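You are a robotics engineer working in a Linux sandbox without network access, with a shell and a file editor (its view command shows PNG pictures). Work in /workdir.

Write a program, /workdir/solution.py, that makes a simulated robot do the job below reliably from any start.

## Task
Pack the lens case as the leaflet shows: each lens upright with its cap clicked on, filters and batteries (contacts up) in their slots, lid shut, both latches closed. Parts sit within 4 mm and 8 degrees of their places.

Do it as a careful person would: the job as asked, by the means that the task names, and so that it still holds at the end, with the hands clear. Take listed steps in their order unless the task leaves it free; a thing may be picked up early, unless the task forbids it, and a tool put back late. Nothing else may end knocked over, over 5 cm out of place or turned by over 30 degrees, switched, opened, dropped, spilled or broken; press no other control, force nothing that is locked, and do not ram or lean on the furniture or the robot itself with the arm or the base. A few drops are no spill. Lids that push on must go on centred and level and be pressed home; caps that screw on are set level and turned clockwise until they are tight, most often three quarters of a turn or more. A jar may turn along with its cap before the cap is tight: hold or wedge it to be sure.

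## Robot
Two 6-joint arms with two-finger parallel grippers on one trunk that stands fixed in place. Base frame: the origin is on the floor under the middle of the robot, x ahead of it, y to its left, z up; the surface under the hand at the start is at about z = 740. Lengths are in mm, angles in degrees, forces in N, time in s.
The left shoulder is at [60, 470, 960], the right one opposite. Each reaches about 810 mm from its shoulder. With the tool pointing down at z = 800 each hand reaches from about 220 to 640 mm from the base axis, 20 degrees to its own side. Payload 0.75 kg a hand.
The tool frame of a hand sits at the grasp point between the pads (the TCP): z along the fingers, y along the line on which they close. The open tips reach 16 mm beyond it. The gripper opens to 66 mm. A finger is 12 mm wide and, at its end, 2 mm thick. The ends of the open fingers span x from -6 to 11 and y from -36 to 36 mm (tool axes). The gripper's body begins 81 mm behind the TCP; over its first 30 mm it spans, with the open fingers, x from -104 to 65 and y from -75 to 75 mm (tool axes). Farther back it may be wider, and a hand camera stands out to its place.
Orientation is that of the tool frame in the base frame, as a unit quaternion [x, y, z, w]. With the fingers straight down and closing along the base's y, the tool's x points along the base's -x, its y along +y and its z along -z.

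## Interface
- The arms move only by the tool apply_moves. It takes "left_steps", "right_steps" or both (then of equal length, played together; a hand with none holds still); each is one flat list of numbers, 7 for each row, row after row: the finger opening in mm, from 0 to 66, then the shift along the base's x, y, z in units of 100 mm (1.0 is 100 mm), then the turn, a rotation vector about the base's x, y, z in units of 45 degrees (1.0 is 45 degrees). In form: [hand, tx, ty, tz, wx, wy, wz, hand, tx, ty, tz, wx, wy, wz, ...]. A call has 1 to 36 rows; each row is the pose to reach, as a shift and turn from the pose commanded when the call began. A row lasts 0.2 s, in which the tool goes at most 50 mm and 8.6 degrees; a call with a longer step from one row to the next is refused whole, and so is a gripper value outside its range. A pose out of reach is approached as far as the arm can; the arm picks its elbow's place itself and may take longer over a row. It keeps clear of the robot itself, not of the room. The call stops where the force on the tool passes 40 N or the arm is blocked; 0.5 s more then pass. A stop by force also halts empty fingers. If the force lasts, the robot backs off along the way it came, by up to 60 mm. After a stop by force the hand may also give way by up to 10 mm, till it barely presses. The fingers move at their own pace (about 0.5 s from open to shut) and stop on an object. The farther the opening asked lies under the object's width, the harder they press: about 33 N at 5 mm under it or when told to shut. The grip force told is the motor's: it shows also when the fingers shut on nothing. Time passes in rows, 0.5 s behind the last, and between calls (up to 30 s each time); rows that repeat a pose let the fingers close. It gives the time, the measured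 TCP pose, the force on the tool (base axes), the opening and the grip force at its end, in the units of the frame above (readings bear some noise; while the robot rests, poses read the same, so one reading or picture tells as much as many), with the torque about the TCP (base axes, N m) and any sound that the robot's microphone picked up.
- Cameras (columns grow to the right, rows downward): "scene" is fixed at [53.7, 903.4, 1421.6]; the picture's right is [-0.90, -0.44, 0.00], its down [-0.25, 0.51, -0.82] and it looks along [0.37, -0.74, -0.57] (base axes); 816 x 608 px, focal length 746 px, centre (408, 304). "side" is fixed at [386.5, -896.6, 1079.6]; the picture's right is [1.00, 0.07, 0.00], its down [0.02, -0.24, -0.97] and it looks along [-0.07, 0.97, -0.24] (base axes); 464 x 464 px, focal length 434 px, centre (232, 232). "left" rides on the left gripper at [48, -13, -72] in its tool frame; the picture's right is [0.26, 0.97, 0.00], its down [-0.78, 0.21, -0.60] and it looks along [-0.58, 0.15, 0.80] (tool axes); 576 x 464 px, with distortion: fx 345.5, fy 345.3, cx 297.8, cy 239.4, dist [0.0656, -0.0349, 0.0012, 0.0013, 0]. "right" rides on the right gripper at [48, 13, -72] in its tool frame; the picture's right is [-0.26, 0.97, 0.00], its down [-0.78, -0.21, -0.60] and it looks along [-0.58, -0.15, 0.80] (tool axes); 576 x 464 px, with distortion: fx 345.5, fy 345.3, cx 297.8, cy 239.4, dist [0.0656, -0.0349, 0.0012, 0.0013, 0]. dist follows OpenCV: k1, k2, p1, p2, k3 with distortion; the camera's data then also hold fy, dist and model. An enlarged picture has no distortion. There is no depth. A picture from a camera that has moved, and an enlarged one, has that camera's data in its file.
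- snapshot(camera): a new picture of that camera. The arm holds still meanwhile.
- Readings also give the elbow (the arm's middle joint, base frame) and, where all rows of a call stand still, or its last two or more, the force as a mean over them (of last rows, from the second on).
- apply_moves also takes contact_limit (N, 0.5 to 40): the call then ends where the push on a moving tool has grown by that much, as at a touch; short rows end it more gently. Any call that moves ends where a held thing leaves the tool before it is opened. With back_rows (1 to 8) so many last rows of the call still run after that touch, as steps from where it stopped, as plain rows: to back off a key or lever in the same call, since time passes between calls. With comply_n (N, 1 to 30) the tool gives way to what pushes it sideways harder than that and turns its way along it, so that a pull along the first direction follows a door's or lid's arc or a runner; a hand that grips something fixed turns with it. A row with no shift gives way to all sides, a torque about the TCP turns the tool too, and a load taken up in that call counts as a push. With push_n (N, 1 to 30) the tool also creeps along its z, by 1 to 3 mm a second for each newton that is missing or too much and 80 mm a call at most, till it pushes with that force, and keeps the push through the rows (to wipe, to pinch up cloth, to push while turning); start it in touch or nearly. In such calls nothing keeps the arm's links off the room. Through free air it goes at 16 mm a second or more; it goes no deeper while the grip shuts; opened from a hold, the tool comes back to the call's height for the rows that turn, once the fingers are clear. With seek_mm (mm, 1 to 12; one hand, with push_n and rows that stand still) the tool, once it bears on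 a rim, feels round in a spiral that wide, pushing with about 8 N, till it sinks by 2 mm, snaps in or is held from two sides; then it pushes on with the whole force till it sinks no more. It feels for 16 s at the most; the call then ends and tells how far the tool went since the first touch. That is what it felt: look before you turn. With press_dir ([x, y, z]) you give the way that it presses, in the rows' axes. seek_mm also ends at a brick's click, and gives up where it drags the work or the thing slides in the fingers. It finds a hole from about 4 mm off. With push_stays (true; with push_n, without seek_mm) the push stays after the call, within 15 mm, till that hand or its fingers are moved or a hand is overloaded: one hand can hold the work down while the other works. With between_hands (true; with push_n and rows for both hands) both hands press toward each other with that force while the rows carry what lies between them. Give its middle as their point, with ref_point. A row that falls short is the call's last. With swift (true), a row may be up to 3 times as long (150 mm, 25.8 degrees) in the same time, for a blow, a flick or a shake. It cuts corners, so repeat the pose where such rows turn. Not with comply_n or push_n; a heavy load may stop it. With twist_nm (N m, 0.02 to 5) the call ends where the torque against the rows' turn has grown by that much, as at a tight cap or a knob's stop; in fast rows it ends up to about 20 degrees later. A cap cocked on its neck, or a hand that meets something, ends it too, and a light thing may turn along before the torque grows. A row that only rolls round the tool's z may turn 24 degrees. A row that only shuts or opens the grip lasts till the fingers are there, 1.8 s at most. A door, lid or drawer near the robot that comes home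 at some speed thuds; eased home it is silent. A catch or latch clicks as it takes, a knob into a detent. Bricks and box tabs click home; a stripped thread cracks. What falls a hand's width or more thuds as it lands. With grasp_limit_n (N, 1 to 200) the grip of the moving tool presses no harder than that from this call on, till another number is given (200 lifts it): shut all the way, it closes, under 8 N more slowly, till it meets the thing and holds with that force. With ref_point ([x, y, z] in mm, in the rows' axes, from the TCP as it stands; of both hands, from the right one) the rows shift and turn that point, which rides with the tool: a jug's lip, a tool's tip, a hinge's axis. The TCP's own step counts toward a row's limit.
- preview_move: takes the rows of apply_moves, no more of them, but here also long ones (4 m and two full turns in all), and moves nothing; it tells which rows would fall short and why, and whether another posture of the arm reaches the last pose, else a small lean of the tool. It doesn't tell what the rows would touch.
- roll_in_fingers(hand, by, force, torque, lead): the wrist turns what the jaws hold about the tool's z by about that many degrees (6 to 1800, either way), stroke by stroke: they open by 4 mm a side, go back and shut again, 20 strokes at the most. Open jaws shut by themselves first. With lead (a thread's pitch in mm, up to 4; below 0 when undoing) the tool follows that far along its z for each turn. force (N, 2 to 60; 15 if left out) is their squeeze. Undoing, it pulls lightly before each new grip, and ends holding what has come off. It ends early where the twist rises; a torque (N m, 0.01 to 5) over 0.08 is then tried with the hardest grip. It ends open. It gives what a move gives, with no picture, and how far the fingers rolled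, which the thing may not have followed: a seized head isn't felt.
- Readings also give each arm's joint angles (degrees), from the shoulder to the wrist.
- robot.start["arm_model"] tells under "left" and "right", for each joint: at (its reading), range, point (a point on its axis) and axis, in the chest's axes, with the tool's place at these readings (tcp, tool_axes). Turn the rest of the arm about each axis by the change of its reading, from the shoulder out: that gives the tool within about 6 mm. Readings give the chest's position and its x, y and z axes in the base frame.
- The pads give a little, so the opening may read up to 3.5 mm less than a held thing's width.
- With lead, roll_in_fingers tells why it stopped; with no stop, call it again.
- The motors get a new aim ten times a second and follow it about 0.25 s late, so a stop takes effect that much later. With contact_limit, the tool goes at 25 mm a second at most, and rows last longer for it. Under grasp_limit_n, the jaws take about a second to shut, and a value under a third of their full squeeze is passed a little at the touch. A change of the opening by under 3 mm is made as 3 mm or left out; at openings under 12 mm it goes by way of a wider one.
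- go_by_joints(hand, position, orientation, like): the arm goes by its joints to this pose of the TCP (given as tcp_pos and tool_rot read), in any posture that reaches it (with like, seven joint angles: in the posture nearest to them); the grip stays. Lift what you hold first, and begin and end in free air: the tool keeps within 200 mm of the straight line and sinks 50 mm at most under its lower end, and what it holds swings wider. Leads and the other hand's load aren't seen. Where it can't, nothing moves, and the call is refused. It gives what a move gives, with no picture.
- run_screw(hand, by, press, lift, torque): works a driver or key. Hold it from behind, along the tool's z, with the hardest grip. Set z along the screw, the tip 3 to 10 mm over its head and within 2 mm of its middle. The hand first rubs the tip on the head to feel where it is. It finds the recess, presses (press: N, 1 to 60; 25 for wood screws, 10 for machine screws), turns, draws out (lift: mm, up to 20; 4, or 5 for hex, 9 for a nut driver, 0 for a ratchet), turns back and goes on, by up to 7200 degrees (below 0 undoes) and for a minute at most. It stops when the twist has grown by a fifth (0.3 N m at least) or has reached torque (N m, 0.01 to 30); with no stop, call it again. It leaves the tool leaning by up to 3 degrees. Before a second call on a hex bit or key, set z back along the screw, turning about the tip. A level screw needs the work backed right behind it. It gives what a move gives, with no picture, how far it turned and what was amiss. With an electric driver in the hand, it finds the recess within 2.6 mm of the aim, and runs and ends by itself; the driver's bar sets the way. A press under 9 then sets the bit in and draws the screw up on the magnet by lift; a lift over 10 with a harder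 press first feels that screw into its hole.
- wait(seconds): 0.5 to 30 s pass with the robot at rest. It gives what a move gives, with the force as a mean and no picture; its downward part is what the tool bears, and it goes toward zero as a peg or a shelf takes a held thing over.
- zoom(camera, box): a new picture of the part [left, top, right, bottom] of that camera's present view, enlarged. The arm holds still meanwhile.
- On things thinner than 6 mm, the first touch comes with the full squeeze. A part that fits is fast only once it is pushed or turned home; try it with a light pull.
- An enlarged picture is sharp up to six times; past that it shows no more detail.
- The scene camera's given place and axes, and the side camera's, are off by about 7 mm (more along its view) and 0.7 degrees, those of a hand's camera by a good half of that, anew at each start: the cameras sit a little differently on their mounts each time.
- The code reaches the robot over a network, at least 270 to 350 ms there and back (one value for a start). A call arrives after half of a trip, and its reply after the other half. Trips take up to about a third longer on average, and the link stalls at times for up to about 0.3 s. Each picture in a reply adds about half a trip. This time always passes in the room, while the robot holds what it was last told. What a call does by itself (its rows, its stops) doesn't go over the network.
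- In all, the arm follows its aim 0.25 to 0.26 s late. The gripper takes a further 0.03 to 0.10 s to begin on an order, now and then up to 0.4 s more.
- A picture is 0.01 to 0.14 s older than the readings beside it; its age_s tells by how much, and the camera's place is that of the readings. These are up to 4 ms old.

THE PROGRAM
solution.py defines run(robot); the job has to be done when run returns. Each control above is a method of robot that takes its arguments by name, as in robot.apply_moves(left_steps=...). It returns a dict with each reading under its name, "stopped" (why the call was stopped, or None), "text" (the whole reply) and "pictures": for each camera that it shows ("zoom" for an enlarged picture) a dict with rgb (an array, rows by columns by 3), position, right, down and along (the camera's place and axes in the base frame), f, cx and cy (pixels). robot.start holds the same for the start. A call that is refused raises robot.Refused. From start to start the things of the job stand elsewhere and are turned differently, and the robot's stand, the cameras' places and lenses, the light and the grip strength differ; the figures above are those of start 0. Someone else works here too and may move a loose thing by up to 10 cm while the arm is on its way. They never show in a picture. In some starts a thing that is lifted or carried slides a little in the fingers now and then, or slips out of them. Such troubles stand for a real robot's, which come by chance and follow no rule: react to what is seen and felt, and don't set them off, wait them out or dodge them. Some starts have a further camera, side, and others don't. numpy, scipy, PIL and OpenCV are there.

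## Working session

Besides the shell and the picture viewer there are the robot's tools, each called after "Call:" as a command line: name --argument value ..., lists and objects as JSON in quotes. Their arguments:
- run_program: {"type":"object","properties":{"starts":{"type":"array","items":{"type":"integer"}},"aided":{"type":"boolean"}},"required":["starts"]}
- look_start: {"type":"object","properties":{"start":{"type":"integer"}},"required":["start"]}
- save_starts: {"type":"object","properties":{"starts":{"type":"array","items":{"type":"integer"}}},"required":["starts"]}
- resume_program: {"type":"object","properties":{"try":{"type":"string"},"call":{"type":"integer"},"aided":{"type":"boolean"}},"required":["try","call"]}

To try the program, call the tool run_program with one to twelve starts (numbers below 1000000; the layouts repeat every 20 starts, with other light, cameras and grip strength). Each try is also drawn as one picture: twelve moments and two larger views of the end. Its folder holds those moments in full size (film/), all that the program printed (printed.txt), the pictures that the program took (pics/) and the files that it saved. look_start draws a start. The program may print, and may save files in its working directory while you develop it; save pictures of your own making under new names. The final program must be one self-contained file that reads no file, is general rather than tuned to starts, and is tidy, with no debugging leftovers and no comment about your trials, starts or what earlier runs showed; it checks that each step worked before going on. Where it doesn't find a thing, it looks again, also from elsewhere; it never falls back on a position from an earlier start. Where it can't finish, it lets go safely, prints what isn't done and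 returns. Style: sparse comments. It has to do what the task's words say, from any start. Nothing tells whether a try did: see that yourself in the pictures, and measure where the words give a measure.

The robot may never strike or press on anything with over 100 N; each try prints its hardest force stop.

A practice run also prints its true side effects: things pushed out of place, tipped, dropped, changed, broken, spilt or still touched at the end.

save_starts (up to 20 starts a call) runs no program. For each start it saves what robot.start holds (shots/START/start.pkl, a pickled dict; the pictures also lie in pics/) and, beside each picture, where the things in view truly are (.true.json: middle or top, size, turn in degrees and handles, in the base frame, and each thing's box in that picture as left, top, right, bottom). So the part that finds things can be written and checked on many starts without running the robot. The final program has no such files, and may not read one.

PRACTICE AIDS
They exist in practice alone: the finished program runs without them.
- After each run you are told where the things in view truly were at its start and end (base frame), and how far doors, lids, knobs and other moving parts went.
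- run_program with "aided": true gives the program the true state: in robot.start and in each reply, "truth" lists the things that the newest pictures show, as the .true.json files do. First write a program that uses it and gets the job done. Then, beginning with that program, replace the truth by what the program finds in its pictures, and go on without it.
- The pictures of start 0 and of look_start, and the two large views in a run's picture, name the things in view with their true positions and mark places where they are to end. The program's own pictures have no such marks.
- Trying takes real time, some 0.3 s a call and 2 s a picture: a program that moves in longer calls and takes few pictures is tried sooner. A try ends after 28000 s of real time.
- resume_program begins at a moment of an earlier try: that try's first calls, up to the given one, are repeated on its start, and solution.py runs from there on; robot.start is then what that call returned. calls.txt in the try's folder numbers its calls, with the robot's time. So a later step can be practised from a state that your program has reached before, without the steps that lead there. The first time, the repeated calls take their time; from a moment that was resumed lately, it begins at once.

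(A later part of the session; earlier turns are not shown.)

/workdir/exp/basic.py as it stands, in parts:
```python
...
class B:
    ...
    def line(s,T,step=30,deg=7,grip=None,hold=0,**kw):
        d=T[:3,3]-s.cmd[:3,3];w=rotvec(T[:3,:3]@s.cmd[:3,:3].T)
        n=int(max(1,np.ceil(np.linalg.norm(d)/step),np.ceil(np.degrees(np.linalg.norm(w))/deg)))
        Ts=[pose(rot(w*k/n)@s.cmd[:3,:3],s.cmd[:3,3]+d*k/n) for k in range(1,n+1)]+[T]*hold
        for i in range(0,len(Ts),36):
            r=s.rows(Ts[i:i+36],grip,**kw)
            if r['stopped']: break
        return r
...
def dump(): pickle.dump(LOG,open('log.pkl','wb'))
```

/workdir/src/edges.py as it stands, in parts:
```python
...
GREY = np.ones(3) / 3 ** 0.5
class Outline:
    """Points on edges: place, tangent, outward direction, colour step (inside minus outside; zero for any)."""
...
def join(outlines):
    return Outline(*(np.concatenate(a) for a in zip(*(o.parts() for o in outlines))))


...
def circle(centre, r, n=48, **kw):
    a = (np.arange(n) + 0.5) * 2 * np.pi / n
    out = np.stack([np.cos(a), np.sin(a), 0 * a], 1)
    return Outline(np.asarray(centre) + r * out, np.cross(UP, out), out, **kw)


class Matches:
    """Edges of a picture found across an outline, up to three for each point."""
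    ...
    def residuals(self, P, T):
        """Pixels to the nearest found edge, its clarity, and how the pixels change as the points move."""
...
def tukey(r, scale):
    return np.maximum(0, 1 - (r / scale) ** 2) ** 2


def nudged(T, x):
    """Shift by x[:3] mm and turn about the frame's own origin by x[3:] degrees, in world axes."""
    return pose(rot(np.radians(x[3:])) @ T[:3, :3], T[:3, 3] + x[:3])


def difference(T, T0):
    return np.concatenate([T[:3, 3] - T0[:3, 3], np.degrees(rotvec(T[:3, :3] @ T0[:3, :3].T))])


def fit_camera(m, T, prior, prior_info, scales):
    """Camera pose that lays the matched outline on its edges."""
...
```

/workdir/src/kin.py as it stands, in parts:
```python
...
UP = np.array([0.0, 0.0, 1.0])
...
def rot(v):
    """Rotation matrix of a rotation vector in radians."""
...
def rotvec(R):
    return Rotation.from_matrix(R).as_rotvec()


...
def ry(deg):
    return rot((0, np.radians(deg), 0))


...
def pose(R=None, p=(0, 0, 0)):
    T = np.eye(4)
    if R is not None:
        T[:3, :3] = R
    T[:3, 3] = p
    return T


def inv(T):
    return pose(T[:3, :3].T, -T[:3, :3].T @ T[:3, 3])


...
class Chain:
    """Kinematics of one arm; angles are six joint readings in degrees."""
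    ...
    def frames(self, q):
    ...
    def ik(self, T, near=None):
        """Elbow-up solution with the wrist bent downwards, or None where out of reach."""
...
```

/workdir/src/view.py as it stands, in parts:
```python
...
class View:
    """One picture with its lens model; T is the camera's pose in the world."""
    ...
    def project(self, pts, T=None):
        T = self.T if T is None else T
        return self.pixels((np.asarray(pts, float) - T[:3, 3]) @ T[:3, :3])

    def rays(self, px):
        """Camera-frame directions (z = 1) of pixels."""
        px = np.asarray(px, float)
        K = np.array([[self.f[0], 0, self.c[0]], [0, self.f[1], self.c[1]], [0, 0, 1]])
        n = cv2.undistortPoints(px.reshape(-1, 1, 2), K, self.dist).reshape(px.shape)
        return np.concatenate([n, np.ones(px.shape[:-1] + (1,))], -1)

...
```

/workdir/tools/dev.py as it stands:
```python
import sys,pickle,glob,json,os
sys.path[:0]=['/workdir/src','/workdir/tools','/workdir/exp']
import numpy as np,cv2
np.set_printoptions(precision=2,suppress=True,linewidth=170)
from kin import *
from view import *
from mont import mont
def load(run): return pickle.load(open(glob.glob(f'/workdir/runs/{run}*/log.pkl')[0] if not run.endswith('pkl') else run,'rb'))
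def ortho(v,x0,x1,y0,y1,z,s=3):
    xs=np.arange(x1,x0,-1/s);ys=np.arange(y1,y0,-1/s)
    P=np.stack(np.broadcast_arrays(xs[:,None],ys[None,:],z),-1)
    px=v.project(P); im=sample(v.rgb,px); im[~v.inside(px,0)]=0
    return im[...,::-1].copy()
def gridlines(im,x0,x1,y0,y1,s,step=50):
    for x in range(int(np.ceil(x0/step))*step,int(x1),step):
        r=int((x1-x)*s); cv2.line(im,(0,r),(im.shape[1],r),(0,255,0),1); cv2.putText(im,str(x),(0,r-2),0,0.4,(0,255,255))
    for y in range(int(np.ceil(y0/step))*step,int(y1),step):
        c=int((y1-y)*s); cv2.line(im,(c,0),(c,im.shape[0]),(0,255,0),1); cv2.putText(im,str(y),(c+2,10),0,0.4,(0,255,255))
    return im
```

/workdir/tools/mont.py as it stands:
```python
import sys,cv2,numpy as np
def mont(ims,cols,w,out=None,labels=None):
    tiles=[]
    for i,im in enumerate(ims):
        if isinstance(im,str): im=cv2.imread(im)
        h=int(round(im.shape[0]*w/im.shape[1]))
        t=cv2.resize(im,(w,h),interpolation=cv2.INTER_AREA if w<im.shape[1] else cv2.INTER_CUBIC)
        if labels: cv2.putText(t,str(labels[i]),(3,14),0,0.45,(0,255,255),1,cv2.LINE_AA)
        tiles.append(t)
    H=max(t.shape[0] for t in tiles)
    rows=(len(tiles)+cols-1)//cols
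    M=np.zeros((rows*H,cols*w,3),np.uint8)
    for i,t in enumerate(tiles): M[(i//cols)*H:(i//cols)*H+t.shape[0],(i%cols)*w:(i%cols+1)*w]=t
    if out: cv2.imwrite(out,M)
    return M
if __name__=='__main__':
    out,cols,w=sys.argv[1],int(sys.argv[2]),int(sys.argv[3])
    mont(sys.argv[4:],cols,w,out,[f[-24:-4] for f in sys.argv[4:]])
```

View /workdir/tmp/m.png

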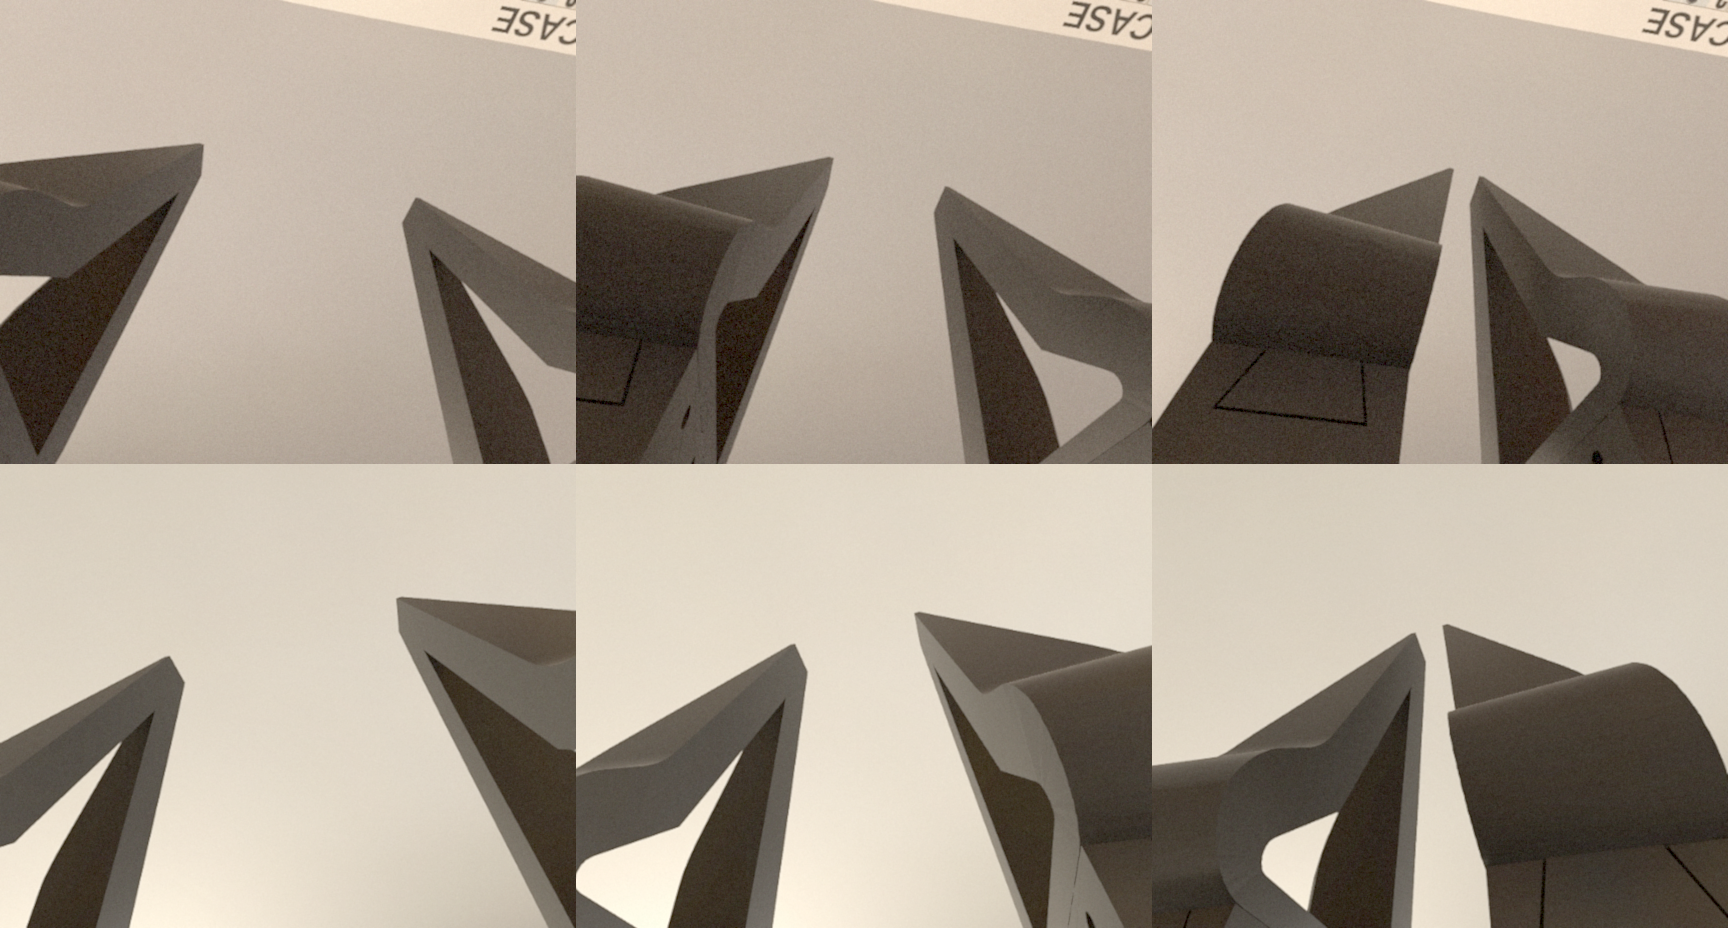

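```bash
cd /workdir; cat > tools/fing.py <<'E'
exec(open('/workdir/tools/dev.py').read())
from edges import *
from scipy.optimize import least_squares
def nominal(side):
    s=-1 if side=='left' else 1
    R=np.array([[-s*0.2569,-0.7752,-0.577],[0.9664,-s*0.2063,-s*0.153],[0,-0.597,0.802]])
    return pose(Rotation.from_matrix(R).as_matrix(),(48.4,s*12.8,-71.9))
def fm(g,w):
    xA,xB,t,d1x,d1y,d2x,d2y,y0=g;o=[]
    for s in (-1,1):
        y=w/2+y0
        a=np.linspace(2,55,22)[:,None];D=np.array([d1x,s*d1y,-1]);o.append(Outline(np.array([xB,s*y,16])+a*D,D,(-1,-s*1.0,0),colour=-GREY))
        a=np.linspace(2,30,16)[:,None];D=np.array([d2x,s*d2y,-1]);o.append(Outline(np.array([xA,s*(y+t),16])+a*D,D,(1,s*.3,0.5),colour=-GREY))
        a=np.linspace(.15,.85,7)[:,None];o.append(Outline(np.array([xB,s*y,16])+a*np.array([xA-xB,0,0]),(1,0,0),(0,-s,0.3),colour=-GREY))
    return join(o)
if __name__=='__main__':
    cams=[]
    m0={('0','left'):(-3.15,3.5,-9.5),('0','right'):(4.7,.5,-1.3),('3','left'):(-.5,1.6,2.5),('3','right'):(-5.2,3.9,7.5)}
    for run in '03':
        for side in ('left','right'):
            P=[e for e in load('005_start'+run) if e['kind']=='pic' and e['side']==side][:5]
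            cams.append([nominal(side)@pose(None,m0[run,side]),[(View(e['pic']),e['w']) for e in P],nominal(side)])
    v=cams[0][1][0][0];T=cams[0][0]
    for px,y in (((203,146),-33),((201,176),-33),((416,198),33),((403,223),33),((0,164),-48),((55,462),-33),((452,462),33),((575,281),48)):
        d=T[:3,:3]@v.rays(np.array(px,float));print(px,T[:3,3]+d*(y-T[1,3])/d[1])
    g=np.array([8.5,-3,1.2,-.33,0,.33,.33,0.])
    def solve(cams,g,scales,freeg=True):
      for sc in scales:
        H=np.eye(8)*(1e-2 if freeg else 1e9);b=np.zeros(8);back=[];rs=[]
        for c in cams:
            A=np.diag([1/25]*3+[1/.2]*3);bc=-A@difference(c[0],c[2]);Bm=np.zeros((6,8))
            for v,w in c[1]:
                v.T=c[0];o=fm(g,w);m=Matches(v,o,sc);r,wt,gr=m.residuals(m.P,v.T);wt=wt*tukey(r,sc)/max(1,sc/2)**2;rs+=list(r[wt*max(1,sc/2)**2>.3])
                dP=np.array([(fm(g+np.eye(8)[j]*1e-2,w).P-o.P)[m.index]*100 for j in range(8)])
                Jc=-np.column_stack([gr,np.radians(np.cross(m.P-v.T[:3,3],gr))]);Jg=np.einsum('jnc,nc->nj',dP,gr)
                A+=(Jc.T*wt)@Jc;Bm+=(Jc.T*wt)@Jg;bc+=(Jc.T*wt)@r;H+=(Jg.T*wt)@Jg;b+=(Jg.T*wt)@r
            A=np.linalg.inv(A);H-=Bm.T@A@Bm;b-=Bm.T@A@bc;back.append((A,Bm,bc))
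        dx=np.linalg.solve(H,b);g=g+dx
        for c,(A,Bm,bc) in zip(cams,back): c[0]=nudged(c[0],A@(bc-Bm@dx))
      print(len(rs),np.std(rs).round(3),g.round(3))
      return g
    g=solve(cams,g,[40,40,30,30,20,20,14,10,7,5,4,3,2,2,2])
    for c in cams: M=inv(c[2])@c[0];print(M[:3,3],np.degrees(rotvec(M[:3,:3])))
    more=[]
    for s in range(20):
        d=pickle.load(open(f'shots/{s}/start.pkl','rb'))
        for side in ('left','right'):
            v=View(d['pictures'][side]);best=[];rng=np.random.default_rng(0);N=nominal(side);pi=np.diag([1/25]*3+[1/.2]*3)
            for k in range(25):
                v.T=N@pose(None,rng.normal(size=3)*[4,4,6]);m=Matches(v,fm(g,66),16);v.T=fit_camera(m,v.T,N,pi,[16,12,8,6,4])[0]
                m=Matches(v,fm(g,66),4);T,_,sc=fit_camera(m,v.T,N,pi,[4,3,2]);best.append((sc,T))
            sc,T=max(best,key=lambda a:a[0]);more.append([T,[(v,d[side+'_grip_width'])],N,sc])
    print([round(c[3]) for c in more])
    g=solve(cams+more,g,[3,2,2,2,2,2])
    E=np.array([np.r_[(inv(c[2])@c[0])[:3,3],np.degrees(rotvec((inv(c[2])@c[0])[:3,:3]))] for c in cams+more]);print(E[:4],E[4:].mean(0),E[4:].std(0),np.abs(E[4:]).max(0))
    print('tool',np.mean([difference(c[0],c[2]) for c in more],0))
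    ims=[]
    for c,k in ((0,0),(0,2),(3,3)):
        v,w=cams[c][1][k];v.T=cams[c][0];im=(255*(v.rgb[...,::-1]/255.)**0.6).astype(np.uint8)
        for p in v.project(fm(g,w).P): cv2.circle(im,tuple(np.round(p*8).astype(int)),8,(255,0,255),-1,cv2.LINE_AA,3)
        ims.append(im)
    mont(ims,3,576,'tmp/m.png');pickle.dump([c[0] for c in cams],open('tmp/mounts.pkl','wb'))
E
python3 tools/fing.py
```

```text
(203, 146) [  6.32 -33.    14.74]
(201, 176) [ -4.44 -33.    16.63]
(416, 198) [ 7.23 33.   12.83]
(403, 223) [-2.18 33.   12.43]
(0, 164) [ 22.22 -48.   -40.  ]
(55, 462) [ -3.61 -33.   -62.94]
(452, 462) [-16.82  33.   -51.41]
(575, 281) [ 17.91  48.   -30.84]
1717 0.174 [10.24  0.42  1.99 -0.37  0.1   0.2   0.44 -0.14]
[-2.34  0.3  -9.27] [ 0.36 -0.06 -0.12]
[ 3.66 -0.4  -2.6 ] [-0.48 -0.23  0.06]
[-2.42 -1.08  2.25] [-0.16 -0.   -0.04]
[-4.29  2.57  5.89] [ 0.14 -0.14 -0.66]
[74, 87, 74, 84, 76, 84, 81, 80, 73, 82, 78, 89, 86, 89, 83, 86, 83, 84, 76, 86, 86, 86, 70, 88, 86, 88, 77, 85, 79, 87, 80, 84, 79, 89, 51, 86, 86, 80, 75, 87]
5046 0.174 [ 8.84 -0.98  2.13 -0.36  0.1   0.2   0.44 -0.13]
[[-2.63  1.28 -8.53  0.33 -0.1  -0.13]
 [ 3.94  0.58 -1.85 -0.52 -0.2   0.07]
 [-2.71 -0.1   2.99 -0.21 -0.04 -0.05]
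 [-3.99  3.53  6.64  0.08 -0.12 -0.65]] [ 0.02  0.45 -0.76 -0.05 -0.01  0.05] [2.45 2.04 4.1  0.24 0.22 0.27] [5.28 4.66 8.61 0.76 0.52 1.15]
tool [ 0.13 -0.06 -0.88 -0.02 -0.    0.04]
```

View /workdir/tmp/m.png

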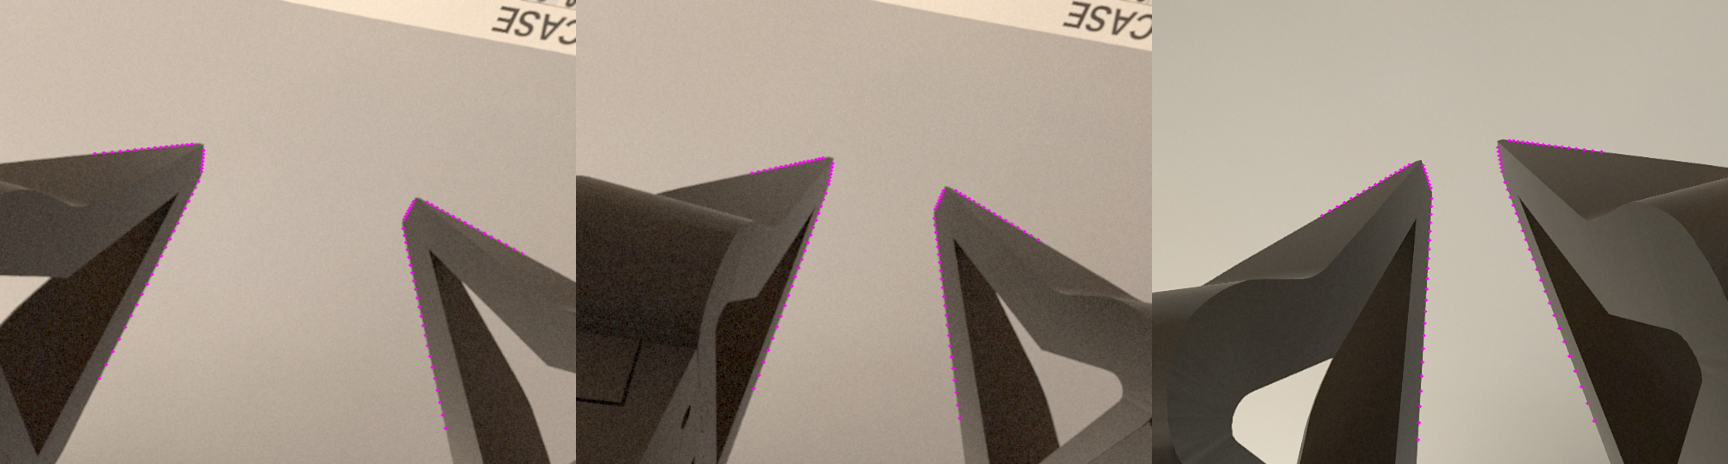

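```bash
cd /workdir
cat > tmp/t.py <<'E'
exec(open('tools/dev.py').read())
def box(im,v,c,h,R=np.eye(3),col=(0,255,0)):
    S=np.array([[i,j,k] for i in(-1,1) for j in(-1,1) for k in(-1,1)])
    P=v.project(np.array(c)+(S*h)@R.T)
    for a in range(8):
        for b in range(a):
            if np.abs(S[a]-S[b]).sum()==2: cv2.line(im,tuple(P[a].astype(int)),tuple(P[b].astype(int)),col,1,cv2.LINE_AA)
ims=[]
for s,cam in ((10,'scene'),(12,'scene'),(7,'scene'),(0,'side'),(18,'scene'),(13,'scene')):
    d=pickle.load(open(f'shots/{s}/start.pkl','rb'));v=View(d['pictures'][cam]);im=(255*(v.rgb[...,::-1]/255.)**0.7).astype(np.uint8)
    o=np.array([50*(s==7),50*(s in(6,7,18)),0])
    box(im,v,(-30,0,813),(200,620,20));box(im,v,o+(565,430,730),(350,800,10),col=(255,255,0))
    R=ry(100);box(im,v,o+(497,20,796)+R@(-92,0,25),(90,145,25),R,(0,0,255))
    R=ry(25);box(im,v,o+(590,395,740)+R@(0,0,150),(1,205,150),R,(255,0,255))
    ims.append(im)
mont(ims,3,640,'tmp/m.png')
E
python3 tmp/t.py
```

```text
(no output)
```

View /workdir/tmp/m.png

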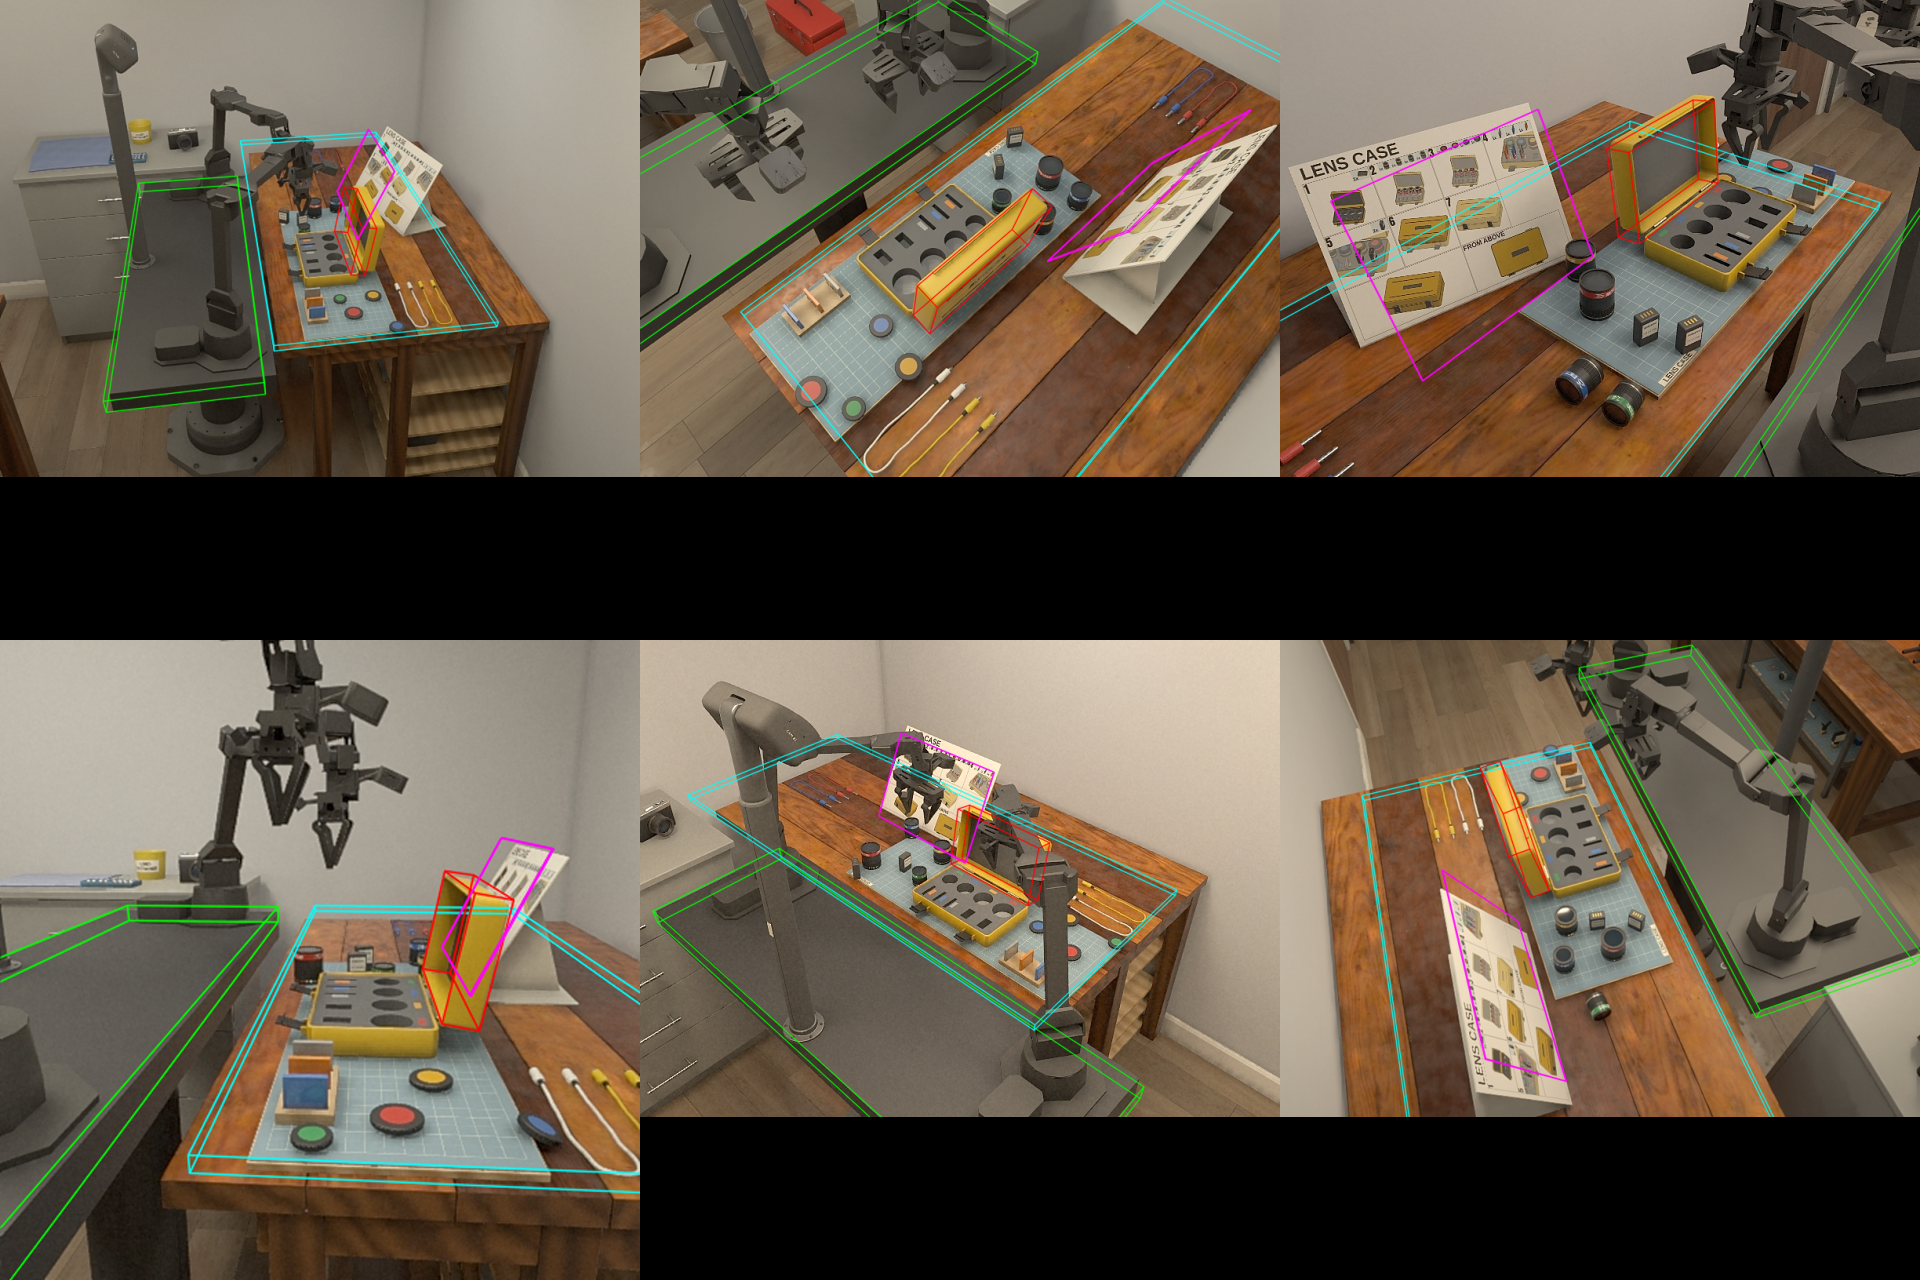

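```bash
cd /workdir
cat > tmp/t.py <<'E'
exec(open('tools/dev.py').read())
for run in ('start0','start3'):
  st=pickle.load(open(f'shots/{run[-1]}/start.pkl','rb'))
  for side in ('left','right'):
    ch=Chain(st['arm_model'][side],np.array(st['chest position']))
    def lever(q):
        T,A,P=ch.frames(q);out=[]
        pts=[(P[1]+P[2])/2,(P[2]+P[3])/2,P[3]+T[:3,2]*70-T[:3,0]*10];ms=[.8,.85,.95];first=[1,2,5]
        return np.array([sum(m*9.81e-3*np.cross(p-P[j],-UP)@A[j] for m,p,f in zip(ms,pts,first) if f>=j) for j in range(6)])
    X=[];prev=None
    for e in load('004_'+run)+load('005_'+run):
        if e['side']!=side or e['kind'] not in('move','jump'): continue
        qc=ch.ik(e['cmd']);q=ch.ik(e['T'])
        if prev is not None and e['kind']=='move':
            ql=ch.ik(pose(e['cmd'][:3,:3]@rot(0.15*rotvec(e['cmd'][:3,:3].T@prev['cmd'][:3,:3])),e['cmd'][:3,3]*.85+.15*prev['cmd'][:3,3]))
            X.append((q-qc,lever(q),np.sign(qc-ql),q-ch.ik(prev['T']),qc-ql))
        prev=e
    err,tau,s,dq,dl=(np.array(a) for a in zip(*X));o=[]
    for j in range(6):
        k=(np.abs(dq[:,j])>0.5)&(np.sign(dq[:,j])==s[:,j]);A=np.c_[tau[k,j],-s[k,j]];c=np.linalg.lstsq(A,err[k,j],rcond=None)[0]
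        o.append(f'J{j}: {c[0]:.3f} d={c[1]:.2f} sd={np.std(A@c-err[k,j]):.2f} |')
    print(run,side,*o)
E
python3 tmp/t.py
```

```text
start0 left J0: 0.000 d=0.19 sd=0.18 | J1: 0.130 d=0.71 sd=0.24 | J2: 0.191 d=0.56 sd=0.38 | J3: 1.085 d=0.22 sd=0.32 | J4: 0.240 d=0.12 sd=0.28 | J5: 13.656 d=0.26 sd=0.37 |
start0 right J0: 0.000 d=0.24 sd=0.18 | J1: 0.134 d=0.79 sd=0.27 | J2: 0.185 d=0.60 sd=0.42 | J3: 0.166 d=0.16 sd=0.20 | J4: 0.536 d=0.15 sd=0.31 | J5: 18.191 d=0.39 sd=0.30 |
start3 left J0: 0.000 d=0.29 sd=0.16 | J1: 0.143 d=0.69 sd=0.21 | J2: 0.159 d=0.44 sd=0.32 | J3: 1.337 d=0.16 sd=0.23 | J4: -0.044 d=0.17 sd=0.25 | J5: 39.378 d=0.29 sd=0.27 |
start3 right J0: 0.000 d=0.20 sd=0.15 | J1: 0.143 d=0.76 sd=0.25 | J2: 0.159 d=0.54 sd=0.35 | J3: 1.005 d=0.17 sd=0.22 | J4: 1.219 d=0.04 sd=0.21 | J5: 19.534 d=0.36 sd=0.26 |
```

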